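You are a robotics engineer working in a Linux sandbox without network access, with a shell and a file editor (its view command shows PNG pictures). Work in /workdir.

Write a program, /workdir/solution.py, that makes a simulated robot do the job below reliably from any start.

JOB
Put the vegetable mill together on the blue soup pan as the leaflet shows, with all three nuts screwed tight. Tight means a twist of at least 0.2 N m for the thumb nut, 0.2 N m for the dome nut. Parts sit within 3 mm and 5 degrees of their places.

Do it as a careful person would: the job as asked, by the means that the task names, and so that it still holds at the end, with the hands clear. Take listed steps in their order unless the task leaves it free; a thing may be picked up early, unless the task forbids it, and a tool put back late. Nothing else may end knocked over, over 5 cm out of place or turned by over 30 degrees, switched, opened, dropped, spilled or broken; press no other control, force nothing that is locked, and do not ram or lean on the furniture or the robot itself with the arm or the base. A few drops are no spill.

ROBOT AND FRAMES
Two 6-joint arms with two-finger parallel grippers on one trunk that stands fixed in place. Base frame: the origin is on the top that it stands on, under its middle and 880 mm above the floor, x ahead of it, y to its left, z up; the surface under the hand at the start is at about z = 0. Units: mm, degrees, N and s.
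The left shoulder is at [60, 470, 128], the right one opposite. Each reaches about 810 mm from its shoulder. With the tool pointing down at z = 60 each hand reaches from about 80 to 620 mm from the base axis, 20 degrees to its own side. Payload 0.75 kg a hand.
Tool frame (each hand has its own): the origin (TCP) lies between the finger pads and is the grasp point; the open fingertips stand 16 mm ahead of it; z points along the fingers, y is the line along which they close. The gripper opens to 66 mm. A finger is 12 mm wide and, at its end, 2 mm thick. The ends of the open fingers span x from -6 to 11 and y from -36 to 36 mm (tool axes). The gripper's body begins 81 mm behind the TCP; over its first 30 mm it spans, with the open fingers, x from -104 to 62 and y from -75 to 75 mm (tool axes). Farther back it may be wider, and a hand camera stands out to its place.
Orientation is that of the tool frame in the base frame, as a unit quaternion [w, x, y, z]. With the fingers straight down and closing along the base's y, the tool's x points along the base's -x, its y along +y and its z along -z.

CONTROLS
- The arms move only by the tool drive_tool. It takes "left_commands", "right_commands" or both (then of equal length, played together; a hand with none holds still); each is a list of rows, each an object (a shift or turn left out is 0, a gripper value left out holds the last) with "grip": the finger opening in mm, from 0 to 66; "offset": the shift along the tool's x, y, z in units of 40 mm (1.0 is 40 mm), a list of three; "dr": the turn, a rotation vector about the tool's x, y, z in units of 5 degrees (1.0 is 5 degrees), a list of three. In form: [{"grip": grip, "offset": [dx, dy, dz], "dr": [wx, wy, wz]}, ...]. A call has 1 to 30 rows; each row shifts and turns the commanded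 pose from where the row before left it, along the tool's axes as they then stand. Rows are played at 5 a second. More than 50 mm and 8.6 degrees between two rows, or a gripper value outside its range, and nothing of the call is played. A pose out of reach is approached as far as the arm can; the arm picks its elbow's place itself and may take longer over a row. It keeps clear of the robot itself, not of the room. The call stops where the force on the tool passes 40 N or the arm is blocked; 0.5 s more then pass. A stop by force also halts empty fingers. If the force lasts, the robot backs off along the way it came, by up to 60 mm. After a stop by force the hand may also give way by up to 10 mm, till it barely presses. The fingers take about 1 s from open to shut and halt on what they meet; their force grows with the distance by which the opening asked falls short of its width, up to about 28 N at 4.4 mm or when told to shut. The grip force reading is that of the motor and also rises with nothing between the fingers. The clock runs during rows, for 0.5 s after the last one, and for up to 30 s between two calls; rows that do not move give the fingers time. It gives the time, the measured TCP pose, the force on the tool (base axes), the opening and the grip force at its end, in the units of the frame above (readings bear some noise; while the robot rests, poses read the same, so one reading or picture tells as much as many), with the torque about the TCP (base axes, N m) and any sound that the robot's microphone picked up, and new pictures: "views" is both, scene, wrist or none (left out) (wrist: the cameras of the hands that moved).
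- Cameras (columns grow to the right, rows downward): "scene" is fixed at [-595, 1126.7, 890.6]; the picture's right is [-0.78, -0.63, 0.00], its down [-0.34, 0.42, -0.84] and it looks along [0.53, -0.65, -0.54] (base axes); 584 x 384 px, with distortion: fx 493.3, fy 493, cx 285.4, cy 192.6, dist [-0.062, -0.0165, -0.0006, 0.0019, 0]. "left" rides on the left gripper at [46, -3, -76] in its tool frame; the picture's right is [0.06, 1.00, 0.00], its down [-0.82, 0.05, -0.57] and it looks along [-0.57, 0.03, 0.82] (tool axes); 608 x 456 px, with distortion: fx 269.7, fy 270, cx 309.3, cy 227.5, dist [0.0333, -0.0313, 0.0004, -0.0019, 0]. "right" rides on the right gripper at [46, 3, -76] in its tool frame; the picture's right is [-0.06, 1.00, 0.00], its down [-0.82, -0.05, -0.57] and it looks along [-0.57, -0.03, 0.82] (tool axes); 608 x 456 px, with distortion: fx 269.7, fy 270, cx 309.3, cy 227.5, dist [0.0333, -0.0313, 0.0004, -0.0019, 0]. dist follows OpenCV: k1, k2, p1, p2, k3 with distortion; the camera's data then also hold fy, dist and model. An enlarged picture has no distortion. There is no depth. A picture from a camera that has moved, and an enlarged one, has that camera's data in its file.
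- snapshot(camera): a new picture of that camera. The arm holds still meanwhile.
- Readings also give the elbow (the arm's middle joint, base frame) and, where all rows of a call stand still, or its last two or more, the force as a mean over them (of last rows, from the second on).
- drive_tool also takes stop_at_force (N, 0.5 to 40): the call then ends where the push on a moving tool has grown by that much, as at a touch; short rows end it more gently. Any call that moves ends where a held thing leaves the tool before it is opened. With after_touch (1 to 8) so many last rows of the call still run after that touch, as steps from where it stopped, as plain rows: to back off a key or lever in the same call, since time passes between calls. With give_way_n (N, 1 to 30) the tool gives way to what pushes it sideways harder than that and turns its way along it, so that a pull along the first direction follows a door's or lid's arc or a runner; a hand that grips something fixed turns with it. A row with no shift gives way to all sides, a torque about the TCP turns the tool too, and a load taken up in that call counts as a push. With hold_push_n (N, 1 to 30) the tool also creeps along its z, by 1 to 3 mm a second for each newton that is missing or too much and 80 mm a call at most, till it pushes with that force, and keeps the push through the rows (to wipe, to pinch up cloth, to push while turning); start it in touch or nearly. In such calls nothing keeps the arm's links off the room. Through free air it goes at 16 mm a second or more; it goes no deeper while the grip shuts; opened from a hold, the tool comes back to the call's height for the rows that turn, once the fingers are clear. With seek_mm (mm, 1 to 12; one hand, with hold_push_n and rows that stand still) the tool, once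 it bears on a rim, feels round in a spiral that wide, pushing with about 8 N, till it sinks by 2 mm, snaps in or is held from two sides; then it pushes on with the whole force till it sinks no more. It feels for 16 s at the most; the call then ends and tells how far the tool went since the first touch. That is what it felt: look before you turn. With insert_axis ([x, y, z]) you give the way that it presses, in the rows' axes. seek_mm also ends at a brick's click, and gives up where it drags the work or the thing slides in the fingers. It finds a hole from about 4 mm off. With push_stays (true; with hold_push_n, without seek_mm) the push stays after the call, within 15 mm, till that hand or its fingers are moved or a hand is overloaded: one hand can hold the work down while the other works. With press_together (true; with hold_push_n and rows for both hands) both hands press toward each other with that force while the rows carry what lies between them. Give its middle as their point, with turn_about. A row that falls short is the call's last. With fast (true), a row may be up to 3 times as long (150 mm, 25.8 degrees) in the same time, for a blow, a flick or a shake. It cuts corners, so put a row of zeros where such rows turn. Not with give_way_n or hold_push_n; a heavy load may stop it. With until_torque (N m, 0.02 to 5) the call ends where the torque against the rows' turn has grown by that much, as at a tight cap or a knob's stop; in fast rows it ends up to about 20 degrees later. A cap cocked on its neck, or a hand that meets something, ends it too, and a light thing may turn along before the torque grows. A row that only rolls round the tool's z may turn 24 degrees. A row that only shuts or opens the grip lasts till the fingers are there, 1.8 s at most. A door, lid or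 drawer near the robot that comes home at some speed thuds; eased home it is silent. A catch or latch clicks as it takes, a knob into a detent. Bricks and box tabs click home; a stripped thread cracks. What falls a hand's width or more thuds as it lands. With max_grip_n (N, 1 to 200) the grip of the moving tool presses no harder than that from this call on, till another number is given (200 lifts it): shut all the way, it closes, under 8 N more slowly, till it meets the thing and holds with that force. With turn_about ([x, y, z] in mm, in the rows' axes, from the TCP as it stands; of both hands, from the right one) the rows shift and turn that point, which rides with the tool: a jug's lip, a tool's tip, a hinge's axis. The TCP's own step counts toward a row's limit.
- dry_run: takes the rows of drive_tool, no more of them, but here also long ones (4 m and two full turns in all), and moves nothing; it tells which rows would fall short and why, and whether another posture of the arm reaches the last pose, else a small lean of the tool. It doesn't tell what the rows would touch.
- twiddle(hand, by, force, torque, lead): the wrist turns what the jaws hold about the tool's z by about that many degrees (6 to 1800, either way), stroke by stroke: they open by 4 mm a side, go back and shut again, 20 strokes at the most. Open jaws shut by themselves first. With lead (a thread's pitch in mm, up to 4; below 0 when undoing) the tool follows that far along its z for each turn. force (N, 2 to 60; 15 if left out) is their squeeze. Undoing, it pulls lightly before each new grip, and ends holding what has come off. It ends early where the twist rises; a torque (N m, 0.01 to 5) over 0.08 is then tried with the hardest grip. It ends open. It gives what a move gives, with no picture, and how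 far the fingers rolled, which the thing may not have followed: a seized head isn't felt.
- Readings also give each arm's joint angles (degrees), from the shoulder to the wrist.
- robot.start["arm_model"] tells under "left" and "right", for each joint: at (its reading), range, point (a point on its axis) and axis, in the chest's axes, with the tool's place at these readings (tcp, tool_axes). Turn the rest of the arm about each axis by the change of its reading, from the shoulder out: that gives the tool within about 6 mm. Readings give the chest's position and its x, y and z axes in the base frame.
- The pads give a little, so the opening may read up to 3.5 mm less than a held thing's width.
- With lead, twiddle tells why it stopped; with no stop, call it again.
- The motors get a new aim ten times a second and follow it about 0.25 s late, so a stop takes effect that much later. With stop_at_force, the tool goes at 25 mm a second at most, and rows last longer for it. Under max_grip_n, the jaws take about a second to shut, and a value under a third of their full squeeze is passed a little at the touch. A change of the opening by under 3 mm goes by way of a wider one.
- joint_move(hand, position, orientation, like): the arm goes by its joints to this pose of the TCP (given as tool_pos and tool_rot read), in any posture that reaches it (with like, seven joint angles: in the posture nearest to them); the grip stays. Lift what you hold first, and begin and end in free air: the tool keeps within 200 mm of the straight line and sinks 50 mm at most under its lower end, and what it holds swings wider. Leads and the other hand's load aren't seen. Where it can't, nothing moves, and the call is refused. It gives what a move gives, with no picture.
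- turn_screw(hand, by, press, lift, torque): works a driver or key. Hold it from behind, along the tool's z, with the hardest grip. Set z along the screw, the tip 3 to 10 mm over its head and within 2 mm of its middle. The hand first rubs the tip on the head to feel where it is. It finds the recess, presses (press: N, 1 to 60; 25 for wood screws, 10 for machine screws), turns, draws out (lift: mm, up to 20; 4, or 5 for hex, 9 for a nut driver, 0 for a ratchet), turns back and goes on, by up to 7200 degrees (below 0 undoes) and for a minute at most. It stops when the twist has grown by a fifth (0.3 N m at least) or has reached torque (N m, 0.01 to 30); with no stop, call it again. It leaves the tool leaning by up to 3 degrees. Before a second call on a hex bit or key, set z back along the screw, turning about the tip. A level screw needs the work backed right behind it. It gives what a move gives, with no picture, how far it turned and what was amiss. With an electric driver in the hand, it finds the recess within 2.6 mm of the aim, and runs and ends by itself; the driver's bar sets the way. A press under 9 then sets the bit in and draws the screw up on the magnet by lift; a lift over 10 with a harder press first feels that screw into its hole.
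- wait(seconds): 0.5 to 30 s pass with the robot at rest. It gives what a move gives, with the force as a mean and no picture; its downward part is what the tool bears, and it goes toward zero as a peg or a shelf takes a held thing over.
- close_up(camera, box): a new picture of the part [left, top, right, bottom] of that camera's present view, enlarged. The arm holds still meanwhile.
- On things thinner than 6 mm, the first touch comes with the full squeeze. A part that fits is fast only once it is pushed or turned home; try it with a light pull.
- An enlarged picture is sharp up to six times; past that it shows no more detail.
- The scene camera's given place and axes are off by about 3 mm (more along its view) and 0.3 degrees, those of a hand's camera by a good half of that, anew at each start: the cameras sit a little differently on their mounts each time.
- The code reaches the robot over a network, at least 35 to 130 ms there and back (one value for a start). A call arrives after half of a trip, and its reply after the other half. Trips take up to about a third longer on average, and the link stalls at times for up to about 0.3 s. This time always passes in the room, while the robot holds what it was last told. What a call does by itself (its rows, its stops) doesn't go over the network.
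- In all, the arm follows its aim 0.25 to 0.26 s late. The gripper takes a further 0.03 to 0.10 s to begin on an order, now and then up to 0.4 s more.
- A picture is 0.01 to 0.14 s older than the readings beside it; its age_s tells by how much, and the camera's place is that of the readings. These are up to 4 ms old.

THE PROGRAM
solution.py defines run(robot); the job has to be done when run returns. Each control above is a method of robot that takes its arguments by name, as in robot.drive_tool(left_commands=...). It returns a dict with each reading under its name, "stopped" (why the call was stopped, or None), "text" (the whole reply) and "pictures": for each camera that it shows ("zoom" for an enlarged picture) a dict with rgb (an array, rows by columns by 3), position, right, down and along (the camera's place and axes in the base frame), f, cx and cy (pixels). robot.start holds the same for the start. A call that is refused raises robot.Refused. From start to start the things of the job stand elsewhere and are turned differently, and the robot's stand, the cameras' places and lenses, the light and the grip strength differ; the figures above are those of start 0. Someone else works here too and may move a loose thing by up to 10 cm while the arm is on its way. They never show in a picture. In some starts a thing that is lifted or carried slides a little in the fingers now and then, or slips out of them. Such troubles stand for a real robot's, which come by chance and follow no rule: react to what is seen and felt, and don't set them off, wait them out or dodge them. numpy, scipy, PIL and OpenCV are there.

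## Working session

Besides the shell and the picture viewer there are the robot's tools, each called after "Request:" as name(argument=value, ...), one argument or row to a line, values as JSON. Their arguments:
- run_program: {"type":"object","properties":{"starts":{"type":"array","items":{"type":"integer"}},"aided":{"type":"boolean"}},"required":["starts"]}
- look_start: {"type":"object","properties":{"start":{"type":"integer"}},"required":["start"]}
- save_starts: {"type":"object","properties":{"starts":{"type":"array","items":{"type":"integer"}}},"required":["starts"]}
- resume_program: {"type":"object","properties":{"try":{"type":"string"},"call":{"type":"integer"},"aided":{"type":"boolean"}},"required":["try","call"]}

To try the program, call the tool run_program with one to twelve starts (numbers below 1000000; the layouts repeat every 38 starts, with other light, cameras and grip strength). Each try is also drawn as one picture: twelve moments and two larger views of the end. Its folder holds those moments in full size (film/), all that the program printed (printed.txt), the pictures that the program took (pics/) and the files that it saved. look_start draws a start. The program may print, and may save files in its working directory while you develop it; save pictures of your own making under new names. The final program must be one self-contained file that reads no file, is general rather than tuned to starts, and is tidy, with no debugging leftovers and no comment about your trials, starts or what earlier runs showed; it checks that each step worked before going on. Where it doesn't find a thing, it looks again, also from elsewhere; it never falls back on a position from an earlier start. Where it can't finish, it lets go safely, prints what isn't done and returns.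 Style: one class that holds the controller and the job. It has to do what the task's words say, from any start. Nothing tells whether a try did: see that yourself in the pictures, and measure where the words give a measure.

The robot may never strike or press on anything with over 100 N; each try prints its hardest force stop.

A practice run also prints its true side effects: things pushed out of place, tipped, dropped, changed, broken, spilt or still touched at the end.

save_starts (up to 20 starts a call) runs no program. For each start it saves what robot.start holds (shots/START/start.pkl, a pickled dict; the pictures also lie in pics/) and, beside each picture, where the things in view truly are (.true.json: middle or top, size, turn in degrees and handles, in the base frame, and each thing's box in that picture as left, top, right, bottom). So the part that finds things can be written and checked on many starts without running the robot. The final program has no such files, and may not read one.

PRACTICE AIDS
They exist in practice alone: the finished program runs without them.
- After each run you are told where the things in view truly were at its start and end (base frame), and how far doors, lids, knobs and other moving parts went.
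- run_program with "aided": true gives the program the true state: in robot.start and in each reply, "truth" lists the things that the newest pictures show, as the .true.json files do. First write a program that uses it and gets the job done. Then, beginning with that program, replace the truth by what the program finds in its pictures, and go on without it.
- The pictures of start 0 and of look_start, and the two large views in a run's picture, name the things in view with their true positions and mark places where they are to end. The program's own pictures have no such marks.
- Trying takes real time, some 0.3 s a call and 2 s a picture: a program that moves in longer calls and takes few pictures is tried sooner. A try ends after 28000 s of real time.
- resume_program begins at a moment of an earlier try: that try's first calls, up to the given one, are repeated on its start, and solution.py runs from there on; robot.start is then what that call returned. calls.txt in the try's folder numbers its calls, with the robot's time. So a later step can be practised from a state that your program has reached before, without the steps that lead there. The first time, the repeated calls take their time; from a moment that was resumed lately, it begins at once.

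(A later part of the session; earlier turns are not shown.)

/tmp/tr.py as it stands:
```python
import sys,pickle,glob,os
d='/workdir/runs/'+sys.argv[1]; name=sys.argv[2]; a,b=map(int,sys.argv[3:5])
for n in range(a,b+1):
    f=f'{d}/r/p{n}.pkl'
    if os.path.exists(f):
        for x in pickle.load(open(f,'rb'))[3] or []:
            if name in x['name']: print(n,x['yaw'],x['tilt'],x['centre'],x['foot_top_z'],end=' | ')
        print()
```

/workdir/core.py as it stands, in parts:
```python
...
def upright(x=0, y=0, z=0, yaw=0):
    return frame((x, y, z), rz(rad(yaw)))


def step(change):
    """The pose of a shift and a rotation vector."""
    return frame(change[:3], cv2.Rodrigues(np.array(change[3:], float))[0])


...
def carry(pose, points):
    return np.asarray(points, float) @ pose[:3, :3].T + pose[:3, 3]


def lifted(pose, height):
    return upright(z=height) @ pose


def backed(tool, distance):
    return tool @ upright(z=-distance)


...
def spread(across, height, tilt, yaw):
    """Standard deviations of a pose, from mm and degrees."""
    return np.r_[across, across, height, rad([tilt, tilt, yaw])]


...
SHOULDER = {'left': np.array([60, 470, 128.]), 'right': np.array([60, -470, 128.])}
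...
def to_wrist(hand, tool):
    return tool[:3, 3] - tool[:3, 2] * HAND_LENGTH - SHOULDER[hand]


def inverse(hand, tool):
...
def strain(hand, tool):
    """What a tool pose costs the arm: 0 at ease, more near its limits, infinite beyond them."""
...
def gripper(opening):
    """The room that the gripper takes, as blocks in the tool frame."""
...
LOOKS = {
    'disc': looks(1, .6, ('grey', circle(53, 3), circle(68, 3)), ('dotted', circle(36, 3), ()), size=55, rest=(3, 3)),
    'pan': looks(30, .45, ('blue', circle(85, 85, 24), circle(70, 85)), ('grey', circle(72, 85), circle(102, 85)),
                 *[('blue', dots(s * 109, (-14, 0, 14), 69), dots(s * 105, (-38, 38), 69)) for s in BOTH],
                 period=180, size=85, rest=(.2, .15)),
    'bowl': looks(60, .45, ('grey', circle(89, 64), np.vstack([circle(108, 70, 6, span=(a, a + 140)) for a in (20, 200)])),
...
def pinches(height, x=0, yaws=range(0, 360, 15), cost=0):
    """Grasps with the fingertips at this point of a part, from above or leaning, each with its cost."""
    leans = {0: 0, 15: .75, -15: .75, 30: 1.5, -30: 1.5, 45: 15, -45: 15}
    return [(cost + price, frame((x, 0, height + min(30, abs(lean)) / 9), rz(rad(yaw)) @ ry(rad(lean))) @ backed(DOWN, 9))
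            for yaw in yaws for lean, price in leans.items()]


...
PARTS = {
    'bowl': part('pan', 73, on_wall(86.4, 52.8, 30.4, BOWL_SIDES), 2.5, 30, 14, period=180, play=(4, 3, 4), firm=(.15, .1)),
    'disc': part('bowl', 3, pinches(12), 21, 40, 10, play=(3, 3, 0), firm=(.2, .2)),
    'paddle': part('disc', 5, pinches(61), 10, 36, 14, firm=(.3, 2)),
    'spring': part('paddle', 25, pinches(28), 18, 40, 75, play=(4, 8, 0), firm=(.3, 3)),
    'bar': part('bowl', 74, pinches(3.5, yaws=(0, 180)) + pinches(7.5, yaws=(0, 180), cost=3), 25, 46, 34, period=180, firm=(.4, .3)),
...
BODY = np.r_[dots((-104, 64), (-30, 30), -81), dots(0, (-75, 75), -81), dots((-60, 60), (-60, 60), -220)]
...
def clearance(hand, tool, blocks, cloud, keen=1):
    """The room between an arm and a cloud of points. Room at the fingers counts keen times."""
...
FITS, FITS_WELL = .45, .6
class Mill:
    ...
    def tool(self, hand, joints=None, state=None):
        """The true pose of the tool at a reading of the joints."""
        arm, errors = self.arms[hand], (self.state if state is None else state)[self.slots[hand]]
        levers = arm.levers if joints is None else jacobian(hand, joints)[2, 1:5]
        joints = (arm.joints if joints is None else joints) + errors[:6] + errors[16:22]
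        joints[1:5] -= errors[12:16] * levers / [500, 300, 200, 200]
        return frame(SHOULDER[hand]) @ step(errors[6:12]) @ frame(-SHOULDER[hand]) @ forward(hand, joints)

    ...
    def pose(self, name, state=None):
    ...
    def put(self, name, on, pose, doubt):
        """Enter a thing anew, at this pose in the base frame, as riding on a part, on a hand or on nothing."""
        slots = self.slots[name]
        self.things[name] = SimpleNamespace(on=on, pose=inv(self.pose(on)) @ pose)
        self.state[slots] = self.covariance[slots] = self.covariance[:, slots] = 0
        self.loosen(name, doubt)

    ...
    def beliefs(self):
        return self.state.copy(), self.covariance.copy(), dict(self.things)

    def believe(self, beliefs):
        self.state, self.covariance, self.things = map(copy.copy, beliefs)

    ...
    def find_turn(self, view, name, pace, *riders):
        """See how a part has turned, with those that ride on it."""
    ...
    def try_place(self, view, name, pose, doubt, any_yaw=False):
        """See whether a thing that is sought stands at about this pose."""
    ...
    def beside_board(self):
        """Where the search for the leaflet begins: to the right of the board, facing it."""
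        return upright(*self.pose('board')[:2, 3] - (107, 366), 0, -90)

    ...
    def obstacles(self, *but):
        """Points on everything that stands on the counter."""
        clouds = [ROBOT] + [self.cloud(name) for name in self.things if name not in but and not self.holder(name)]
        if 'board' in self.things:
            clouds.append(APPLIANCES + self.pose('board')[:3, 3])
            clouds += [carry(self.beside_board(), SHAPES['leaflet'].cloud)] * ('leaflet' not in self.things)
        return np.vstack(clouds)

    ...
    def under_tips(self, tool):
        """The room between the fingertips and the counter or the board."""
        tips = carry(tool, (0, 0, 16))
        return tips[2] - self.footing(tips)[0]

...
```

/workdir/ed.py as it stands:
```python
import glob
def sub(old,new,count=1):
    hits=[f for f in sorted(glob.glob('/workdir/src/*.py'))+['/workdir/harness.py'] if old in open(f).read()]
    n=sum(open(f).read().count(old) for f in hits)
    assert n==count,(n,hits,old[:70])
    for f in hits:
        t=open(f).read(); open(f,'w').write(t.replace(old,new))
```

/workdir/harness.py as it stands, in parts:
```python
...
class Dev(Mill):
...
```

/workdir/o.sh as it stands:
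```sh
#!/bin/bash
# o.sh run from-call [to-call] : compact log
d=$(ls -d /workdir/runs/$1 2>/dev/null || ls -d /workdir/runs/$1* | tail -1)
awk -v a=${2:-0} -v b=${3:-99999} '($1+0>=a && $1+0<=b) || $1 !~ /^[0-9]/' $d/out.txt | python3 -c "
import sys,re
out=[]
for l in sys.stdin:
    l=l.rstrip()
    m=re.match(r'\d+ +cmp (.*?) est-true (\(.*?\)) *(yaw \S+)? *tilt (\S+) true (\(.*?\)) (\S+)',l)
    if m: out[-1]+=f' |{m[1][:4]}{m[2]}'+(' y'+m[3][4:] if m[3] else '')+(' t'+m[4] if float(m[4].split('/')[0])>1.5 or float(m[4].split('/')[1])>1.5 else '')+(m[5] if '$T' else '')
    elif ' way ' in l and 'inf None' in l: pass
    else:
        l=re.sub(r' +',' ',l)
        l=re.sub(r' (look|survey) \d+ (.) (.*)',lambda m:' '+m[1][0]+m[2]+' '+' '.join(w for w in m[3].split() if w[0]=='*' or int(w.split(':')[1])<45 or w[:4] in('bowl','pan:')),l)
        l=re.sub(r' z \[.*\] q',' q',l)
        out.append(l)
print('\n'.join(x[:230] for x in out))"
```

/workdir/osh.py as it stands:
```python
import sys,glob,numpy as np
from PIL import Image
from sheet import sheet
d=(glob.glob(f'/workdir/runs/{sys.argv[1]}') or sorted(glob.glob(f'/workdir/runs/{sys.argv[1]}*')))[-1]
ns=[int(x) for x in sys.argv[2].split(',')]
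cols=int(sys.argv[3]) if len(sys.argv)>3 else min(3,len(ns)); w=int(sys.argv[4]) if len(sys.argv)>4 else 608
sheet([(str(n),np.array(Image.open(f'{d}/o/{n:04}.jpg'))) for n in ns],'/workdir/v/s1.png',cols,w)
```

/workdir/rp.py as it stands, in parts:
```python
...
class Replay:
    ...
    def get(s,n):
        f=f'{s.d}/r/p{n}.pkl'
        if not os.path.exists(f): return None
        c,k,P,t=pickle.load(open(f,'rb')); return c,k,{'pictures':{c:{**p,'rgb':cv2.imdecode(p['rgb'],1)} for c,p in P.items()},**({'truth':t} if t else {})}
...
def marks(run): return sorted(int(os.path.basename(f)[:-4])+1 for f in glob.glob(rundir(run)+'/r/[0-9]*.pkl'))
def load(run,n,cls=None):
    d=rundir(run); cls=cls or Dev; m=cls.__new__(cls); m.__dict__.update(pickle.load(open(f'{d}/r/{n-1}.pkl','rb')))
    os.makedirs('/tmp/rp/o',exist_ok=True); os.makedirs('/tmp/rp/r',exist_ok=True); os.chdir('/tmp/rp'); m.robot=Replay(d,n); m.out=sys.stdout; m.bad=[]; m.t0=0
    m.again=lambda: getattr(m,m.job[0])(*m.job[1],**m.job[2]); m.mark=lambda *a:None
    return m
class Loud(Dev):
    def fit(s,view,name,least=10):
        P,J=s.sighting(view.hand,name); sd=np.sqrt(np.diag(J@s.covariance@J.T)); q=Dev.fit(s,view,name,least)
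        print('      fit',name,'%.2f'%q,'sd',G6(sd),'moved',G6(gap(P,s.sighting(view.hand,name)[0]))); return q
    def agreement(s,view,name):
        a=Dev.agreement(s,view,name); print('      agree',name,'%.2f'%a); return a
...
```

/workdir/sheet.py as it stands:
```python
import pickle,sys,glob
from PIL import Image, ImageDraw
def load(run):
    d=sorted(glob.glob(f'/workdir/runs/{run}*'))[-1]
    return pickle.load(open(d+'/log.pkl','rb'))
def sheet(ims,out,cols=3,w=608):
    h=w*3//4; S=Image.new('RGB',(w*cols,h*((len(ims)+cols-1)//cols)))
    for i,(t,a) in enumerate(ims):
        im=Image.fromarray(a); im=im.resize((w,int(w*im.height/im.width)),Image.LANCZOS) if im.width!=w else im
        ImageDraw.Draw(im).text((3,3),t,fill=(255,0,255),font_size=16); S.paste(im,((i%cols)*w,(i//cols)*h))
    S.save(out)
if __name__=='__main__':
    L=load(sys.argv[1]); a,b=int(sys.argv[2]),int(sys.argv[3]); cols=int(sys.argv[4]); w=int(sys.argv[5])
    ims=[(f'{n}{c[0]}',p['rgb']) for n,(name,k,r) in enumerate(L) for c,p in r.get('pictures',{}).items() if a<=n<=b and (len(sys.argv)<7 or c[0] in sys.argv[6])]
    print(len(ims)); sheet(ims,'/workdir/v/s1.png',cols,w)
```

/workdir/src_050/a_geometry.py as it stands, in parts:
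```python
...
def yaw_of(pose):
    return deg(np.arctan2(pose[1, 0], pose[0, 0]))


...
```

```bash
cd /workdir; T=1 ./o.sh 050_start155 255 291 | cut -c1-200 | head -40;  T=1 ./o.sh 050_start180 335 370 | cut -c1-200 | head -50
```

```text
263 SINK (-0.2 -0.1 0.3 -0.0 0.0 0.1) 16.7/4 14.5/3 11.1/3 9.4/4 6.0/3 4.7/3 1.3/3 0.4/4 0.3/9
264 ll bowl:83 *spri:80 |spri(-2.4 -1.0 0.4) t1.5/2(359 223 106)
268 ll bowl:90 *spri:74 |spri(-3.0 -2.1 -0.1)(359 224 106)
268 seated spring True (1.1 0.3 0.0 1.0 -0.7 1.0)
268 STEP install bar try 0 clock 326 cpu 54
268 way bar 5.6 left (4 -0 15) lean 30 (355 220 147)
268 way bar 0.8 right (2 -0 14) lean 15 (90 120 0)
268 way bar 3.0 left (0 0 16) lean 0 (355 220 147)
268 way bar 1.1 right (-2 0 14) lean 15 (90 120 0)
269 route l (323 -85 78) q (-73 55 36 30 82 -74) 0.1s
271 ll *bar:77 |bar(-7.0 -2.6 -0.5) y-1(360 -83 21)
273 ll *bar:76 |bar(-7.0 -2.5 -0.5) y-1(360 -83 21)
275 ll *bar:77 |bar(-7.0 -2.4 -0.5) y-1(360 -83 21)
280 settle 4 (0.9 -0.4 1.1 -0.2 -0.1 -0.1)
282 closed bar 25.0
284 ll *bar:77 |bar(-7.1 -2.2 -0.7) y-1(360 -80 62)
284 INHAND bar (0.6 -0.0 1.8 0.2 -0.2 -0.0)
284 route l (355 224 222) q (-26 -5 102 -28 72 72) 0.1s
285 TEXT left joints allow a turn about the tool's z of: [230.0, -110.0] | stopped in row 9 (left hand): the held thing left the tool; the commanded pose is now the measured one
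285 TROUBLE stopped in row 9 (left hand): the held thing left the tool; the commanded pose is now the measured one @ ['install', 'move', 'place', 'travel', 'follow', 'command', 'command', 'drive']
286 STEP install bar try 1 clock 348 cpu 56
287 route l (241 45 266) q (-63 20 57 -7 100 59) 0.0s
289 sl *bar:122 |bar(-6.4 -1.3 1.7) y-1(353 -34 9)
289 TROUBLE no hand can move the bar @ ['install', 'move', 'next_move']
289 STEP install bar try 2 clock 355 cpu 57
289 TROUBLE no hand can move the bar @ ['install', 'move', 'next_move']
289 STEP install bar try 3 clock 355 cpu 57
289 TROUBLE no hand can move the bar @ ['install', 'move', 'next_move']
289 STEP install bar try 4 clock 355 cpu 58
289 TROUBLE no hand can move the bar @ ['install', 'move', 'next_move']
289 STEP install bar try 5 clock 355 cpu 58
289 TROUBLE no hand can move the bar @ ['install', 'move', 'next_move']
289 STEP install bar try 6 clock 355 cpu 58
289 TROUBLE no hand can move the bar @ ['install', 'move', 'next_move']
289 STEP install bar try 7 clock 355 cpu 59
289 TROUBLE no hand can move the bar @ ['install', 'move', 'next_move']
289 STEP install bar try 8 clock 355 cpu 59
289 TROUBLE no hand can move the bar @ ['install', 'move', 'next_move']
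289 STEP install bar try 9 clock 355 cpu 59
289 TROUBLE no hand can move the bar @ ['install', 'move', 'next_move']
335 route r (180 -400 326) q (34 -38 104 -1 113 28) 0.0s
336 route l (243 464 288) q (6 -24 103 -8 112 -34) 0.0s
338 sl pan:69 bowl:87 bar:0
339 route l (226 415 260) q (-20 -22 107 2 113 6) 0.0s
341 sl pan:72 bowl:88 bar:0
342 route l (180 400 326) q (-30 -36 102 1 114 -28) 0.0s
343 route r (213 -229 279) q (65 -9 92 -10 104 -58) 0.0s
345 sr bowl:69 bar:14
346 route r (296 -286 289) q (49 -8 89 -16 104 -74) 0.0s
348 sr pan:79 bowl:82 bar:9
349 route r (180 -400 326) q (33 -38 104 -1 113 28) 0.0s
350 route l (206 393 234) q (-10 -29 118 -14 103 -50) 0.0s
352 sl pan:61 bowl:99 bar:0
353 route l (180 431 270) q (-12 -43 117 -3 105 -115) 0.0s
355 sl bar:0
356 route l (118 19 262) q (-75 20 58 -17 100 -96) 0.0s
358 sl pan:73 bowl:88 bar:18
359 route l (252 316 270) q (-29 -23 105 -11 94 -105) 0.0s
361 sl pan:87 bowl:89 bar:0
362 route l (180 400 326) q (-30 -36 102 1 114 -28) 0.0s
363 route r (381 -128 258) q (54 19 60 -17 95 -114) 0.0s
365 sr bar:9
366 route r (405 -204 243) q (38 16 66 -1 98 -159) 0.0s
368 sr pan:69 *bar:83 |bar(-0.8 -2.1 6.1) y1 t2.7/56(285 -125 9)
368 TROUBLE no hand can move the bar @ ['install', 'move', 'next_move']
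368 STEP install bar try 2 clock 497 cpu 71
368 TROUBLE no hand can move the bar @ ['install', 'move', 'next_move']
368 STEP install bar try 3 clock 497 cpu 72
368 TROUBLE no hand can move the bar @ ['install', 'move', 'next_move']
368 STEP install bar try 4 clock 497 cpu 72
368 TROUBLE no hand can move the bar @ ['install', 'move', 'next_move']
368 STEP install bar try 5 clock 497 cpu 72
368 TROUBLE no hand can move the bar @ ['install', 'move', 'next_move']
368 STEP install bar try 6 clock 497 cpu 72
368 TROUBLE no hand can move the bar @ ['install', 'move', 'next_move']
368 STEP install bar try 7 clock 497 cpu 73
368 TROUBLE no hand can move the bar @ ['install', 'move', 'next_move']
368 STEP install bar try 8 clock 497 cpu 73
368 TROUBLE no hand can move the bar @ ['install', 'move', 'next_move']
368 STEP install bar try 9 clock 497 cpu 73
368 TROUBLE no hand can move the bar @ ['install', 'move', 'next_move']
368 STEP install bar try 10 clock 497 cpu 73
368 TROUBLE no hand can move the bar @ ['install', 'move', 'next_move']
368 STEP leave try 0 clock 497 cpu 73
368 route r (180 -400 326) q (33 -38 104 -1 113 28) 0.0s
369 route l (180 400 326) q (-30 -36 102 1 114 -28) 0.0s
370 END clock 507 cpu 73
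 bowl (-0.0 -0.7 0.0 0.2 -0.1 2.9)
 disc (-0.8 0.7 0.2 -0.0 0.0 -1.8)
 paddle (0.6 -1.1 -0.5 0.1 0.1 -0.6)
```

```bash
cd /workdir; python3 osh.py 050_start180 331,334,345,365,368; cat > /tmp/d5.py <<'E'
import sys; sys.path.insert(0,'/workdir')
from rp import *
m=Dev.__new__(Dev); m.__dict__.update(pickle.load(open(sys.argv[1],'rb'))); m.out=sys.stdout; m.setbacks=0
name=sys.argv[2]
P=m.pose(name); print(P.round(2), 'board',m.pose('board')[:3,3]); print({n:m.pose(n)[:3,3].round() for n in m.things})
cloud,blocks=m.obstacles(name),gripper(PARTS[name].opening)
for h in SHOULDER:
  for b,g in PARTS[name].grasps:
    T=P@g; tools=[T,lifted(T,18),backed(T,22)]
    if any(norm(to_wrist(h,t))>625 for t in tools): continue
    err=inv(m.tool(h,inverse(h,T)))@T
    st=max(strain(h,t@err) for t in tools)
    if st<np.inf: print(h,b,'wrist %.0f'%norm(to_wrist(h,T)),'strain %.1f'%st,'clear %.0f'%clearance(h,T,blocks,cloud,keen=3),'floor %.0f'%carry(T,BODY)[:,2].min(),'tips %.1f'%m.under_tips(T))
E
python3 /tmp/d5.py /workdir/runs/050_start155/ck/289.pkl bar
```

```text
[[-9.8000e-01 -1.8000e-01  0.0000e+00  3.4657e+02]
 [ 1.8000e-01 -9.8000e-01  2.0000e-02 -3.5250e+01]
 [-0.0000e+00  2.0000e-02  1.0000e+00  1.0690e+01]
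 [ 0.0000e+00  0.0000e+00  0.0000e+00  1.0000e+00]] board [353.6978879  -40.84291605  -0.64163984]
{'disc': array([355., 220.,  76.]), 'board': array([354., -41.,  -1.]), 'paddle': array([356., 221.,  81.]), 'crank': array([ 292., -140.,    9.]), 'dome': array([ 88., -56.,   0.]), 'spring': array([356., 222., 106.]), 'nut 1': array([141.,  22.,  -0.]), 'nut 2': array([339.,   2.,   9.]), 'leaflet': array([ 240., -399.,    1.]), 'pan': array([357., 219.,   0.]), 'bowl': array([355., 220.,  73.]), 'bar': array([347., -35.,  11.])}
left 0 wrist 585 strain 2.8 clear -8 floor 103 tips -1.8
left 0.75 wrist 552 strain 0.0 clear -8 floor 75 tips 0.1
left 1.5 wrist 522 strain 0.0 clear -8 floor 43 tips 2.5
left 15 wrist 498 strain 0.0 clear -8 floor 7 tips 3.6
left 0 wrist 585 strain 2.8 clear -8 floor 103 tips -1.8
left 0.75 wrist 552 strain 0.0 clear -8 floor 85 tips 0.1
left 1.5 wrist 522 strain 0.0 clear -8 floor 63 tips 2.5
left 15 wrist 498 strain 0.0 clear -17 floor 35 tips 3.6
left 3 wrist 586 strain 2.9 clear -6 floor 107 tips 2.2
left 3.75 wrist 552 strain 0.0 clear -8 floor 79 tips 4.1
left 4.5 wrist 522 strain 0.0 clear -8 floor 47 tips 6.5
left 18 wrist 498 strain 0.0 clear -8 floor 11 tips 7.6
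left 3 wrist 586 strain 2.9 clear -8 floor 107 tips 2.2
left 3.75 wrist 552 strain 0.0 clear -8 floor 89 tips 4.1
left 4.5 wrist 522 strain 0.0 clear -8 floor 67 tips 6.5
left 18 wrist 498 strain 0.0 clear -8 floor 39 tips 7.6
right 0 wrist 533 strain 0.0 clear -8 floor 103 tips -1.8
right 0.75 wrist 513 strain 0.0 clear -8 floor 75 tips 0.1
right 0.75 wrist 555 strain 0.0 clear -1 floor 86 tips 0.1
right 1.5 wrist 497 strain 0.0 clear -8 floor 43 tips 2.5
right 1.5 wrist 577 strain 1.5 clear -1 floor 63 tips 2.4
right 15 wrist 486 strain 0.0 clear -8 floor 7 tips 3.6
right 0 wrist 533 strain 0.0 clear -8 floor 103 tips -1.8
right 0.75 wrist 555 strain 0.0 clear -8 floor 76 tips 0.1
right 0.75 wrist 513 strain 0.0 clear -8 floor 85 tips 0.1
right 1.5 wrist 577 strain 1.5 clear -8 floor 43 tips 2.4
right 1.5 wrist 497 strain 0.0 clear -8 floor 63 tips 2.5
right 15 wrist 486 strain 0.0 clear -17 floor 35 tips 3.6
right 3 wrist 533 strain 0.0 clear -6 floor 107 tips 2.2
right 3.75 wrist 514 strain 0.0 clear -8 floor 79 tips 4.1
right 3.75 wrist 555 strain 0.0 clear 0 floor 90 tips 4.1
right 4.5 wrist 498 strain 0.0 clear -8 floor 47 tips 6.5
right 4.5 wrist 577 strain 1.5 clear 3 floor 67 tips 6.4
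right 18 wrist 487 strain 0.0 clear -8 floor 11 tips 7.6
right 3 wrist 533 strain 0.0 clear -8 floor 107 tips 2.2
right 3.75 wrist 555 strain 0.0 clear -8 floor 80 tips 4.1
right 3.75 wrist 514 strain 0.0 clear -8 floor 89 tips 4.1
right 4.5 wrist 577 strain 1.5 clear -8 floor 47 tips 6.4
right 4.5 wrist 498 strain 0.0 clear -8 floor 67 tips 6.5
right 18 wrist 487 strain 0.0 clear -8 floor 39 tips 7.6
```

View /workdir/v/s1.png

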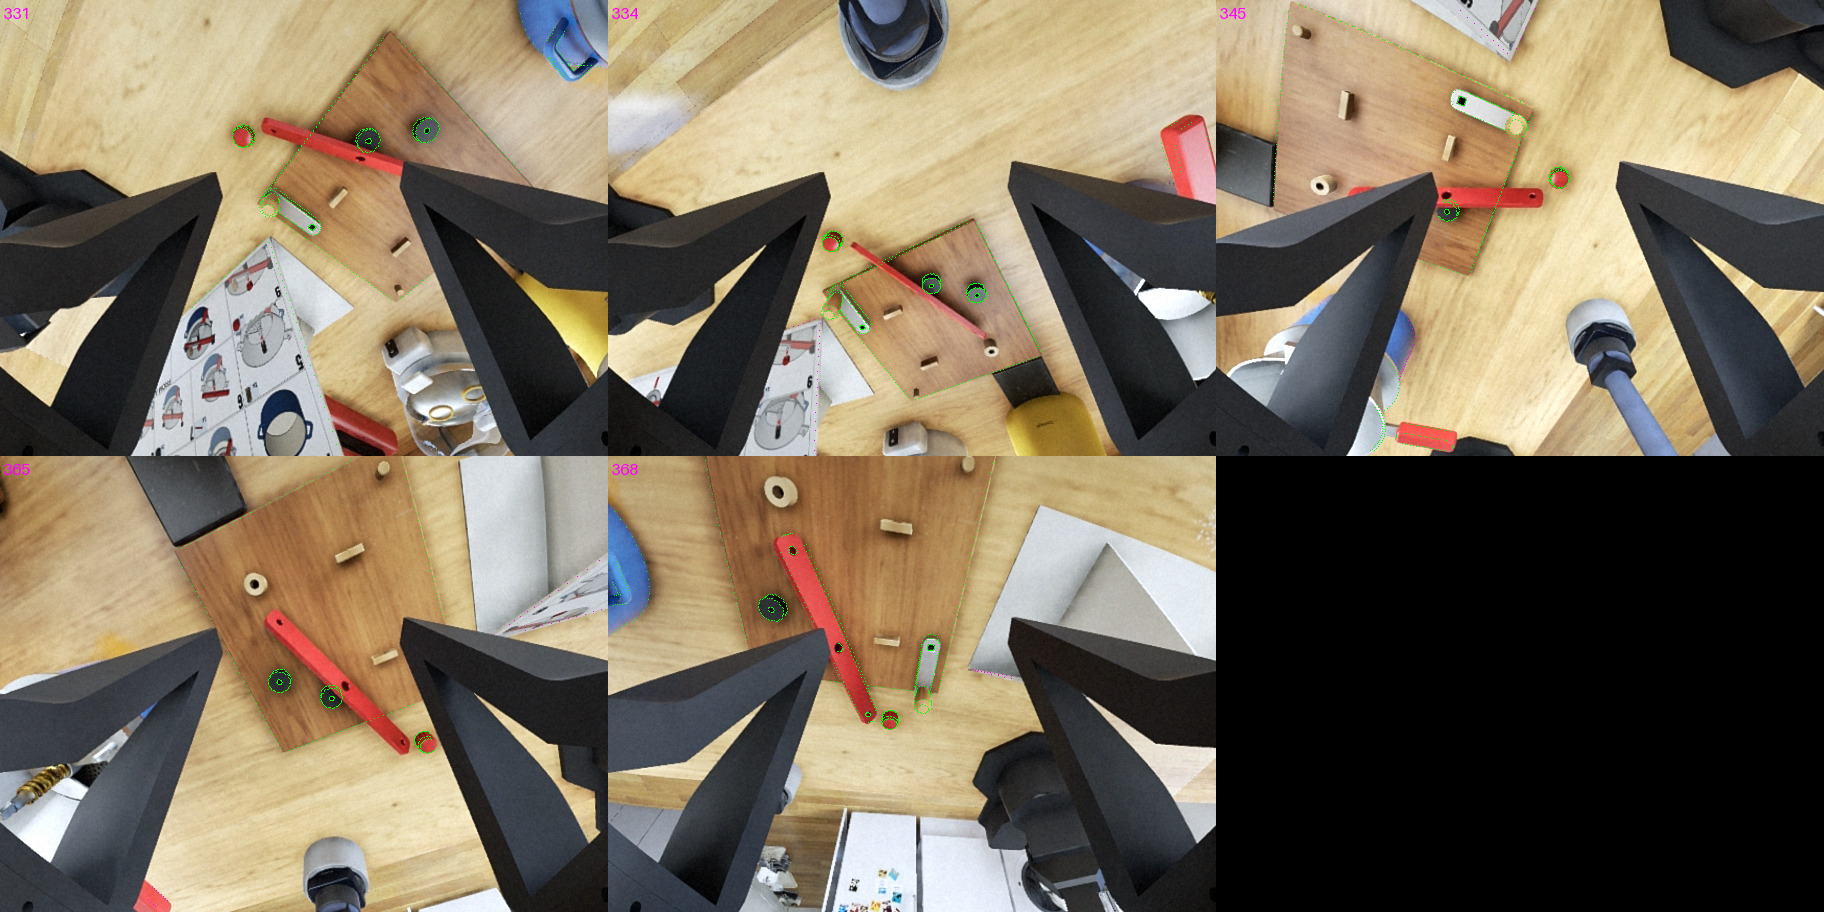

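```bash
cd /workdir; cat > /tmp/slips.py <<'E'
import glob,re,pickle,os
NAMES={'sieve disc':'disc','cross bar':'bar','mill bowl':'bowl','mill paddle':'paddle','thumb nut':'nut','dome nut':'dome','mill spring':'spring','mill crank':'crank'}
for d in sorted(glob.glob('runs/0[2-5]*')):
    f=d+'/out.txt'
    if not os.path.exists(f): continue
    L=open(f).read().split('\n'); held=None
    for i,l in enumerate(L):
        if ' INHAND ' in l: held=l.split()[2]
        if 'TROUBLE' in l and 'left the tool' in l:
            n=int(l.split()[0]); out=''
            def tr(k):
                p=f'{d}/r/p{k}.pkl'
                if os.path.exists(p):
                    t=pickle.load(open(p,'rb'))[3] or []
                    return [(x['centre'],x['yaw'],x['tilt']) for x in t if NAMES.get(x['name'])==held]
            a=next((t for k in range(n,n-12,-1) if (t:=tr(k))),None); b=next((t for k in range(n+1,n+40) if (t:=tr(k))),None)
            print(d[5:],n,held,l.split()[4],a,'->',b)
E
python3 /tmp/slips.py; ls runs | grep -c "^0\(4[6-9]\|50\)"
```

```text
038_start1 387 bar row [([360.0, -136.0, 67.0], 0.0, 0)] -> [([361.0, -135.0, 25.0], 0.0, 0)]
038_start2 91 bowl row [([374.0, 219.0, 120.0], 88.0, 0)] -> [([374.0, 219.0, 120.0], 88.0, 0)]
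038_start2 287 spring row [([331.0, 219.0, 126.0], 19.0, 0)] -> [([331.0, 219.0, 126.0], 19.0, 0)]
046_start57 75 bowl row [([174.0, 682.0, 90.0], -95.0, 1)] -> [([106.0, 727.0, 47.0], -79.0, 0)]
048_start87 589 crank row [([131.0, -35.0, 25.0], 62.0, 0)] -> [([131.0, -35.0, 25.0], 62.0, 0)]
049_start116 53 bowl row [([324.0, 527.0, 67.0], -165.0, 3)] -> [([383.0, 497.0, 47.0], 147.0, 0)]
049_start151 179 paddle row [([348.0, 152.0, 174.0], 123.0, 1)] -> [([350.0, 150.0, 132.0], 140.0, 18)]
050_start155 285 bar row [([360.0, -80.0, 66.0], 0.0, 1)] -> [([353.0, -34.0, 13.0], -9.0, 0)]
050_start169 138 disc row [([287.0, -180.0, 63.0], 90.0, 0)] -> [([290.0, -179.0, 18.0], 88.0, 0)]
050_start177 266 bar row [([310.0, 17.0, 65.0], 0.0, 0)] -> [([298.0, 46.0, 22.0], 23.0, 4)]
050_start180 327 bar row [([360.0, -183.0, 68.0], 0.0, 0)] -> [([285.0, -125.0, 22.0], 22.0, 56)]
56
```

```bash
cd /workdir; ./sm.sh 050 2>&1 | cut -c1-200 | grep -v "no hand can" | grep -v "^[0-9]*:install-bar $"; grep -n "SPOTTED\|^LOOKS" -A0 src/c_vision.py | head; sed -n '/^def looks_like\|^def appearance\|^LOOKS/,/^SPOTTED/p' src/c_vision.py | head -60
```

```text
== 050_start153
0:get_bea 39:fit_bow 74:install-disc 105:fit_pad 147:install-spring 240:install-bar 327:fasten-nut 
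   423 TROUBLE the nut 1 does not go down @fasten screw
425:fasten-nut 510:fasten-nut 
   536 TROUBLE the nut 2 does not go home @fasten install move place
537:fasten-nut 
   555 TROUBLE the nut 2 does not go home @fasten install move place
556:fasten-nut 
   570 TROUBLE the nut 2 does not go home @fasten install move place
571:fasten-nut 720:fit_cra 799:fasten-dome 1037:align_c 1076:centre_ 1125:leave 
1128 END clock 1457 cpu 134 
== 050_start155
0:get_bea 
   36 TROUBLE the views do not agree @get_bearings
36:get_bea 64:fit_bow 98:install-disc 136:fit_pad 179:install-spring 268:install-bar 
   285 TROUBLE stopped in row 9 (left hand): the held thing left the tool; the commanded pose is now the measured one @install move place travel follow command command drive
289:leave 
291 END clock 366 cpu 60 
== 050_start157
0:get_bea 32:fit_bow 70:install-disc 106:fit_pad 140:install-spring 236:install-bar 277:fasten-nut 395:fasten-nut 507:fit_cra 560:fasten-dome 748:align_c 786:centre_ 862:leave 
864 END clock 1096 cpu 89 
== 050_start162
0:get_bea 36:fit_bow 73:install-disc 105:fit_pad 140:install-spring 201:install-bar 
   235 TROUBLE the bar does not go home @install move place
   254 TROUBLE the bar does not go home @install move place
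   272 TROUBLE the bar does not go home @install move place
   330 TROUBLE the bar does not go home @install move place
331:install-bar 359:fasten-nut 487:fasten-nut 608:fit_cra 654:fasten-dome 883:align_c 921:centre_ 970:leave 
972 END clock 1251 cpu 109 
== 050_start165
0:get_bea 82:fit_bow 119:install-disc 152:fit_pad 188:install-spring 278:install-bar 319:fasten-nut 444:fasten-nut 566:fit_cra 616:fasten-dome 828:align_c 868:centre_ 919:leave 
921 END clock 1281 cpu 96 
== 050_start166
0:get_bea 42:fit_bow 79:install-disc 114:fit_pad 150:install-spring 249:install-bar 292:fasten-nut 409:fasten-nut 576:fit_cra 624:fasten-dome 842:align_c 882:centre_ 924:leave 
926 END clock 1252 cpu 93 
== 050_start169
0:get_bea 
   54 TROUBLE the views do not agree @get_bearings
54:get_bea 86:fit_bow 122:install-disc 
   138 TROUBLE stopped in row 7 (right hand): the held thing left the tool; the commanded pose is now the measured one @install move place travel follow command command drive
139:install-disc 180:fit_pad 219:install-spring 281:install-bar 324:fasten-nut 
   354 TROUBLE the nut 1 does not go home @fasten install move place
355:fasten-nut 463:fasten-nut 
   601 TROUBLE the nut 2 does not go down @fasten screw
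604:fasten-nut 687:fit_cra 
   709 TROUBLE the crank is not where it was @fit_crank install move pick pick expect
709:fit_cra 775:fasten-dome 992:align_c 1013:centre_ 1064:leave 
1066 END clock 1417 cpu 114 
== 050_start171
0:get_bea 59:fit_bow 122:install-disc 157:fit_pad 191:install-spring 247:install-bar 292:fasten-nut 408:fasten-nut 520:fit_cra 565:fasten-dome 783:align_c 843:centre_ 924:leave 
926 END clock 1223 cpu 101 
== 050_start172
0:get_bea 33:fit_bow 94:install-disc 128:fit_pad 165:install-spring 222:install-bar 267:fasten-nut 388:fasten-nut 
   515 TROUBLE the nut 2 is not where it was @fasten screw expect
518:fasten-nut 551:fit_cra 599:fasten-dome 822:align_c 863:centre_ 907:leave 
909 END clock 1144 cpu 90 
== 050_start175
0:get_bea 30:fit_bow 70:install-disc 105:fit_pad 145:install-spring 243:install-bar 320:fasten-nut 455:fasten-nut 616:fit_cra 694:fasten-dome 915:align_c 959:centre_ 1008:leave 
1010 END clock 1311 cpu 96 
== 050_start177
0:get_bea 91:fit_bow 123:install-disc 155:fit_pad 190:install-spring 253:install-bar 
   266 TROUBLE stopped in row 8 (left hand): the held thing left the tool; the commanded pose is now the measured one @install move place travel follow command command drive
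267:install-bar 319:fasten-nut 437:fasten-nut 553:fit_cra 602:fasten-dome 802:align_c 843:centre_ 890:leave 
892 END clock 1216 cpu 105 
== 050_start180
0:get_bea 50:fit_bow 115:install-disc 149:fit_pad 218:install-spring 313:install-bar 
   327 TROUBLE stopped in row 10 (right hand): the held thing left the tool; the commanded pose is now the measured one @install move place travel follow command command drive
368:leave 
370 END clock 507 cpu 73 
162:LOOKS = {
--
191:LOOKS['nut 2'] = LOOKS['nut 1']
192:SPOTTED = [name for name in LOOKS if name != 'leaflet']
LOOKS = {
    'disc': looks(1, .6, ('grey', circle(53, 3), circle(68, 3)), ('dotted', circle(36, 3), ()), size=55, rest=(3, 3)),
    'pan': looks(30, .45, ('blue', circle(85, 85, 24), circle(70, 85)), ('grey', circle(72, 85), circle(102, 85)),
                 *[('blue', dots(s * 109, (-14, 0, 14), 69), dots(s * 105, (-38, 38), 69)) for s in BOTH],
                 period=180, size=85, rest=(.2, .15)),
    'bowl': looks(60, .45, ('grey', circle(89, 64), np.vstack([circle(108, 70, 6, span=(a, a + 140)) for a in (20, 200)])),
                  ('grey', dots((-116, 116), (-7, 7), 74), dots((-116, 116), (-25, 25), 74)),
                  ('red', dots(0, (-175, -160, -145, -130, -120), 72), dots((-24, 24), (-170, -130), 72)), size=95),
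    'bar': looks(45, .5, ('red', dots(range(-90, 91, 20), 0, 8), dots(range(-90, 91, 30), (-22, 22), 8)),
                 *[('red', dots(s * 116, (-6, 6), 8), dots(s * 132, (-6, 6), 8)) for s in BOTH],
                 period=180, size=60, rest=(10, 2)),
    'board': looks(45, .25, *[('brown', *(dots(range(-120, 121, 30), s * y, 9) for y in (116, 137))) for s in BOTH],
                   ('brown', *(dots((-x, x), range(-110, 111, 44), 9) for x in (128, 149))),
                   period=180, size=125, rest=(.3, .2)),
    'paddle': looks(36, .45, ('grey', blade(48, 4), blade(65, 4)), ('dotted', (), blade(36, 4, 8)),
                    ('grey', np.r_[dots(-10, (-30, -45), 4), dots((30, 45), 10, 24)], circle(40, 12, 4, span=(-70, -20))),
                    size=50, rest=(3, 5)),
    'leaflet': looks(1, 0, *[('grey', inside @ PAGE.T, outside @ PAGE.T) for inside, outside in (
        (dots(range(-198, 0, 22), 14, 0), dots(range(-198, 0, 22), -14, 0)),
        (dots(-199, range(15, 200, 30), 0), dots(-226, range(15, 200, 30), 0)),
        (dots(-199, (15, 30), 0), dots(-226, (5, 20), 0)),
        (dots(range(-180, 0, 40), (70, 140), 0), dots(range(-180, 0, 40), -45, 0)))], size=60, rest=(1, .5)),
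    'crank': looks(36, .7, ('grey', dots((10, 20, 30, 40), (-4, 4), 10), dots((0, 15, 30, 45), (-20, 20), 8)),
                   ('grey', dots((-8, 48), (-4, 4), 10), np.r_[dots(-22, (-4, 4), 8), dots(KNOB, 0, 30), dots(KNOB, 0, 46)]),
                   size=25, rest=(1, 2)),
    'dome': looks(1, .75, ('red', circle(6, 18, 6), ()), ('red', (), circle(23, 10, 12))),
    'spring': looks(1, .65, ('brass', np.vstack([circle(4, z, 4) for z in (12, 22, 32)]), circle(24, 20, 12))),
    'nut 1': looks(1, .8, ('black', circle(8, 15, 6), ()), ('black', (), circle(22, 10, 12))),
}
LOOKS['nut 2'] = LOOKS['nut 1']
SPOTTED = [name for name in LOOKS if name != 'leaflet']
```

```bash
cd /workdir; python3 /tmp/tr.py 050_start171 paddle 1 175 | awk '{print $2,$3,$4,$5,$6,$7,$8}' | uniq | head; sed -n '1,161p' src/c_vision.py | sed -n '/^def proposals/,/^def looks/p'; sed -n '/^def looks/,/^LOOKS/p' src/c_vision.py; sed -n '193,232p' src/c_vision.py; T=1 ./o.sh 050_start162 222 330 | cut -c1-170 | grep -v "route\|settle" | head -48
```

```text
180.0 16 [365.0, 146.0, 58.0] [-10.0, 126.0]
180.0 16 [365.0, 146.0, 98.0] [30.0, 166.0]
-102.0 1 [325.0, 333.0, 223.0] [172.0, 275.0]
-101.0 0 [326.0, 336.0, 172.0] [121.0, 222.0]
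def looks(turns, agrees, *cues, period=360, size=20, rest=(.5, .5)):
    """How a thing is told by colour. Each cue names a colour, points that have it and points that do not; the
    worst cue has to reach agrees. rest says by how much (mm, degrees) it may be off lying flat on what bears it."""
    return SimpleNamespace(yaws=np.arange(turns) * period / turns, agrees=agrees, cues=cues, period=period, size=size,
                           rest=rest)


def blade(radius, z, count=16):
    return circle(radius, z, count, span=(-95, -355), rise=20)


LOOKS = {


def proposals(view, eye, look, height):
    """The poses, standing at that height, at which the picture's colours suit the look best."""
    cell, half, slant = (3, 153, 1.9) if look.size < 80 else (5, 110, 2.8)
    rim = 2 + int(max(norm(p[:2]) for cue in look.cues for p in (*cue[1], *cue[2])) / cell)
    axis = np.arange(-half - rim, half + rim + 1) * cell
    ground = np.stack(np.meshgrid(axis + eye[0, 3], axis + eye[1, 3], [0.], indexing='ij'), -1)[:, :, 0]
    levels, layers = {}, {}

    def layer(colour, z):
        if z not in levels:
            points = carry(inv(eye), ground + [0, 0, z])
            near = (points[..., 2] > 20) & (norm(points, axis=2) < min(680, slant * (eye[2, 3] - z)))
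            levels[z] = np.where(near[..., None], pixels(view, points), -9).astype('f4')
        if (colour, z) not in layers:
            layers[colour, z] = cv2.remap(view.colours[colour], levels[z], None, cv2.INTER_LINEAR)
        return layers[colour, z]

    def mean(colour, points, yaw):
        total = np.zeros((2 * half + 1,) * 2, 'f4')
        for x, y, z in carry(upright(yaw=yaw), points):
            i, j = rim + round(x / cell), rim + round(y / cell)
            total += layer(colour, height + 6 * round(z / 6))[i:i + 2 * half + 1, j:j + 2 * half + 1]
        return total / len(points)

    found = []
    for yaw in look.yaws:
        cues = np.array([np.mean([sign * mean(colour, points, yaw) for sign, points in zip(BOTH, sets) if len(points)], 0)
                         for colour, *sets in look.cues])
        score = cv2.GaussianBlur((cues.min(0) + cues.mean(0)) / 2, (0, 0), .7)
        for i, j in np.argwhere((score == cv2.dilate(score, np.ones((9, 9)))) & (cues.min(0) > .12) & (score > .2)):
            found.append((score[i, j], *ground[rim + i, rim + j, :2], yaw))
    kept = []
    for score, x, y, yaw in sorted(found, reverse=True):
        if all(np.hypot(x - u, y - v) > look.size or abs(wrapped(yaw - w, look.period)) > 50 for _, u, v, w in kept):
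            kept.append((score, x, y, yaw))
    return [(score, upright(x, y, height, yaw)) for score, x, y, yaw in kept[:20]]


234 SINK (0.9 -0.4 21.2 -0.1 -0.5 -0.2) 35.2/2 30.2/3 28.2/3 26.9/2 23.2/2 21.4/11 21.4/17 21.2/19
235 ll bowl:73 *bar:70 |bar(-5.3 1.5 2.2) y0 t0.6/2(311 314 166)
235 TROUBLE the bar does not go home @ ['install', 'move', 'place']
236 STEP install bar try 1 clock 290 cpu 42
236 seated bar False (4.1 -1.4 49.9 -0.2 1.1 -0.2)
236 way bar 0.1 left (0 -0 12) lean 1 (305 320 147)
238 ll *bowl:68 *bar:72 |bar(-5.1 2.6 -0.4) y0(310 315 210) |bowl(-4.7 1.3 0.3) y1(310 319 73)
242 ll *bowl:69 *bar:68
242 ll *bar:87 *bowl:61 |bar(-4.8 3.1 1.0) y1 t1.8/2(310 316 191) |bowl(-2.3 3.3 0.4) y1(310 319 73)
253 SINK (0.7 -0.8 21.8 -0.2 0.0 0.2) 34.2/2 30.8/3 30.0/2 27.9/-4 25.5/2 22.6/2 22.1/3 21.8/11
254 ll bowl:72 *bar:68 |bar(-4.7 3.1 -0.2) y-0(314 318 169)
254 TROUBLE the bar does not go home @ ['install', 'move', 'place']
255 STEP install bar try 2 clock 305 cpu 44
255 seated bar False (-0.8 2.5 53.8 -0.7 -0.0 0.6)
255 way bar 0.1 left (0 -0 12) lean 1 (306 321 147)
257 ll *bowl:68 *bar:68 |bar(-4.3 2.7 1.0) y0(312 319 208) |bowl(-3.7 2.4 0.5) y0(310 319 73)
260 ll *bowl:71 *bar:70
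260 ll *bar:85 *bowl:50 |bar(-5.0 2.7 0.1) y0(312 318 188) |bowl(-3.9 2.4 0.5) y0(310 319 73)
271 SINK (0.2 -1.1 19.1 -0.4 -0.4 0.0) 31.8/2 30.3/1 27.5/1 24.2/2 22.5/2 19.6/5 19.2/16 19.1/19
272 ll bowl:69 *bar:68 |bar(-5.0 2.1 -0.5) y0(312 317 167)
272 TROUBLE the bar does not go home @ ['install', 'move', 'place']
273 STEP install bar try 3 clock 319 cpu 46
273 way bar 0.4 left (0 1 12) lean 0 (60 150 0)
290 SINK (1.5 0.8 11.1 0.0 -0.1 0.1) 28.6/2 24.4/2 22.6/2 19.2/1 17.3/2 14.5/3 12.3/2 11.2/8 11.1/18
294 ll *bar:77 |bar(-3.8 3.4 0.7) y-0(65 149 0)
294 way bar 2.5 left (2 0 14) lean 15 (305 321 148)
297 ll *bar:74 |bar(-3.8 3.3 0.5) y0 t1.7/0(65 149 0)
299 ll *bar:75 boar:40 |bar(-3.9 3.4 0.5) y0 t1.9/0(65 149 0)
301 ll *bar:74 boar:0 |bar(-4.0 3.4 0.6) y0 t1.8/0(65 149 0)
307 SINK (0.5 -1.3 4.7 -0.3 -0.1 0.0) 4.5/16 4.6/19
308 closed bar 25.0
310 ll *bar:75 |bar(-4.9 3.3 1.0) y0(65 152 41)
310 INHAND bar (-1.9 -0.0 -4.2 0.3 -0.5 0.3)
312 ll *bowl:72 *bar:68 |bar(-5.2 3.2 -0.1) y-0 t1.5/2(310 315 212) |bowl(-4.6 2.3 0.6) y1(310 319 73)
315 ll *bowl:69 *bar:65
315 ll *bar:83 *bowl:79 |bar(-5.3 3.5 3.4) y0 t1.1/2(314 318 187) |bowl(-4.6 2.5 0.5) y1(310 319 73)
329 SINK (1.1 0.9 19.7 -0.4 -0.3 0.1) 35.4/1 30.2/2 27.8/3 25.7/2 23.5/3 20.8/5 19.9/16 19.6/21
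330 ll bowl:74 *bar:70 |bar(-5.6 4.2 -1.2) y-0(314 317 167)
330 TROUBLE the bar does not go home @ ['install', 'move', 'place']
 bowl (1.5 0.3 0.3 0.1 -0.0 0.2)
 disc (0.5 -0.2 0.1 -0.2 -0.3 -0.7)
 paddle (-0.8 -0.2 0.1 -0.2 0.4 0.2)
 spring (-1.7 -2.0 -0.1 -0.3 -0.1 -6.0)
 bar (0.3 0.3 -0.2 0.7 0.2 -0.1)
 nut 1 (0.2 0.3 -1.1 -0.1 -0.1 -6.5)
 nut 2 (-0.6 -0.1 -0.4 -0.1 -0.0 -6.6)
 crank (-0.0 0.6 -0.5 -0.0 0.5 0.4)
 dome (-0.9 0.4 -0.4 -0.3 -0.5 -3.5)
```

```bash
cd /workdir; cat > /tmp/d6.py <<'E'
import sys; sys.path.insert(0,'/workdir')
from rp import *
import glob
for n in marks('050_start171'):
    if 160<=n<=175:
        m=load('050_start171',n); P=m.pose('paddle'); print(n,P[:3,3].round(1),'up in own frame',(P[2,:3]).round(3),'yaw',round(yaw_of(P)))
E
python3 /tmp/d6.py; grep -n "def spread" -A5 src/*.py; grep -n "^def level\|^def lifted\|^def upright\|^def rx\|^def ry\|^def step" -A3 src/a_geometry.py; grep -n "try_place" src/*.py
```

```text
160 [370.1 156.1  10.2] up in own frame [-0.1  -0.26  0.96] yaw 179
162 [370.3 156.1  10.2] up in own frame [-0.101 -0.26   0.96 ] yaw 179
164 [370.4 156.1  10.5] up in own frame [-0.1   -0.261  0.96 ] yaw 179
170 [369.7 156.8  50.4] up in own frame [-0.093 -0.269  0.959] yaw 179
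172 [326.6 329.9 173.5] up in own frame [0.009 0.019 1.   ] yaw -102
174 [328.4 333.8 122.3] up in own frame [-0.002  0.003  1.   ] yaw -102
src/a_geometry.py:77:def spread(across, height, tilt, yaw):
src/a_geometry.py-78-    """Standard deviations of a pose, from mm and degrees."""
src/a_geometry.py-79-    return np.r_[across, across, height, rad([tilt, tilt, yaw])]
src/a_geometry.py-80-
src/a_geometry.py-81-
src/a_geometry.py-82-# ---------------------------------------------------------------- arms
22:def ry(angle):
23-    c, s = np.cos(angle), np.sin(angle)
24-    return np.array([[c, 0, s], [0, 1, 0], [-s, 0, c]])
25-
--
38:def upright(x=0, y=0, z=0, yaw=0):
39-    return frame((x, y, z), rz(rad(yaw)))
40-
41-
42:def step(change):
43-    """The pose of a shift and a rotation vector."""
44-    return frame(change[:3], cv2.Rodrigues(np.array(change[3:], float))[0])
45-
--
56:def lifted(pose, height):
57-    return upright(z=height) @ pose
58-
59-
--
68:def level(pose):
69-    """The pose as seen from above: on the counter and without its tilt."""
70-    return upright(*pose[:2, 3], 0, yaw_of(pose))
71-
src/e_looking.py:215:    def try_place(self, view, name, pose, doubt, any_yaw=False):
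src/e_looking.py:230:                self.try_place(view, name, lifted(seat, part.rest), spread(2.5, 1.5, 3, 5), any_yaw=True)
src/e_looking.py:305:                    self.try_place(view, name, self.lost[name], spread(3, 2, 3, 5))
src/e_looking.py:308:            self.try_place(view, 'leaflet', self.beside_board(), np.r_[10, 18, 1, rad([.5, .5, 4.5])])
```

```bash
cd /workdir; cat > /tmp/e51.py <<'E'
from ed import sub
sub('''    def try_place(self, view, name, pose, doubt, any_yaw=False):
        """See whether a thing that is sought stands at about this pose."""
        before = self.beliefs()
        self.put(name, None, pose, doubt)
        if any_yaw:
            self.find_turn(view, name, 15)
        if self.fit(view, name, 25) < FITS_WELL or not any_yaw and self.agreement(view, name) < -.08:
            self.believe(before)
''','''    def try_places(self, view, name, poses, doubt, colours=True):
        """See whether a thing that is sought stands in about one of these poses."""
        before, best = self.beliefs(), (FITS_WELL, self.beliefs())
        for pose in poses:
            self.put(name, None, pose, doubt)
            quality = self.fit(view, name, 25)
            if quality > best[0] and (not colours or self.agreement(view, name) > -.08):
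                best = quality, self.beliefs()
            self.believe(before)
        self.believe(best[1])
''')
sub('''        """See whether a part that was lost over a seat has come to rest on it."""
        part = PARTS.get(name)
        if part and name in self.lost and part.on in self.things:
            seat = min((self.pose(part.on) @ seat for seat in part.seats), key=lambda seat: norm(seat - self.lost[name]))
            if norm((seat - self.lost[name])[:2, 3]) < 50:
                self.try_place(view, name, lifted(seat, part.rest), spread(2.5, 1.5, 3, 5), any_yaw=True)
''','''        """See whether a part that was lost near a seat has come to rest on it; the paddle may also lean beside it."""
        part = PARTS.get(name)
        if part and name in self.lost and part.on in self.things:
            seat = min((self.pose(part.on) @ seat for seat in part.seats), key=lambda seat: norm(seat - self.lost[name]))
            if norm((seat - self.lost[name])[:2, 3]) < 90:
                stances = [upright(z=part.rest)] + [LEANING_PADDLE] * (name == 'paddle')
                yaws = range(0, LOOKS[name].period, 15) if len(LOOKS[name].yaws) > 1 else [0]
                poses = [seat @ upright(yaw=yaw) @ stance for yaw in yaws for stance in stances]
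                self.try_places(view, name, poses, spread(4, 2, 4, 8), colours=False)
''')
sub("self.try_place(view, name, self.lost[name], spread(3, 2, 3, 5))","self.try_places(view, name, [self.lost[name]], spread(3, 2, 3, 5))")
sub("self.try_place(view, 'leaflet', self.beside_board(), np.r_","self.try_places(view, 'leaflet', [self.beside_board()], np.r_")
sub('''BESIDE_HUB = ''','''LEANING_PADDLE = upright(z=50) @ step([0, 0, 0, -.27, .1, 0]) @ upright(z=-50)
BESIDE_HUB = ''')
sub('''BOWL_SIDES = {-65: 0, -115: 0, -45: 2, -135: 2, 90: 4, 70: 5, 110: 5, 45: 7, 135: 7}
''','''BOWL_SIDES = {-65: 0, -115: 0, -45: 2, -135: 2, 90: 4, 70: 5, 110: 5, 45: 7, 135: 7}
ACROSS_BAR = [grasp for height, x, cost in ((3.5, 0, 0), (7.5, 0, 3), (5, 28, 14), (5, -28, 14), (5, 50, 25), (5, -50, 25))
              for grasp in pinches(height, x, (0, 180), cost)]
''')
sub("pinches(3.5, yaws=(0, 180)) + pinches(7.5, yaws=(0, 180), cost=3), 25","ACROSS_BAR, 25")
E
python3 /tmp/e51.py 2>&1 || PYTHONPATH=. python3 /tmp/e51.py; time python3 rp.py 049_start151 184,197,200,203
```

```text
184   survey 184 r disc:20 pan:76 bowl:94 bar:85 boar:73 leaf:63 cran:82 spri:78 nut1:78 nut2:84 padd:0
None
197   survey 197 l disc:31 pan:80 bowl:94 boar:73 dome:76 *padd:78
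197      cmp paddle est-true (4.3 17.0 22.3) yaw 1 tilt 17.7/18 true (350 150 62) 140.0
None
200   survey 200 l disc:29 pan:79 bowl:93 *padd:77
200      cmp paddle est-true (4.3 17.3 22.7) yaw -0 tilt 17.0/18 true (350 150 62) 140.0
None
203   survey 203 l disc:25 pan:82 bowl:84 bar:96 boar:88 dome:76 nut2:85 *padd:86
203      cmp paddle est-true (4.8 16.8 22.0) yaw 1 tilt 17.8/18 true (350 150 62) 140.0
None
real	0m13.189s
user	0m13.018s
sys	0m0.164s
```

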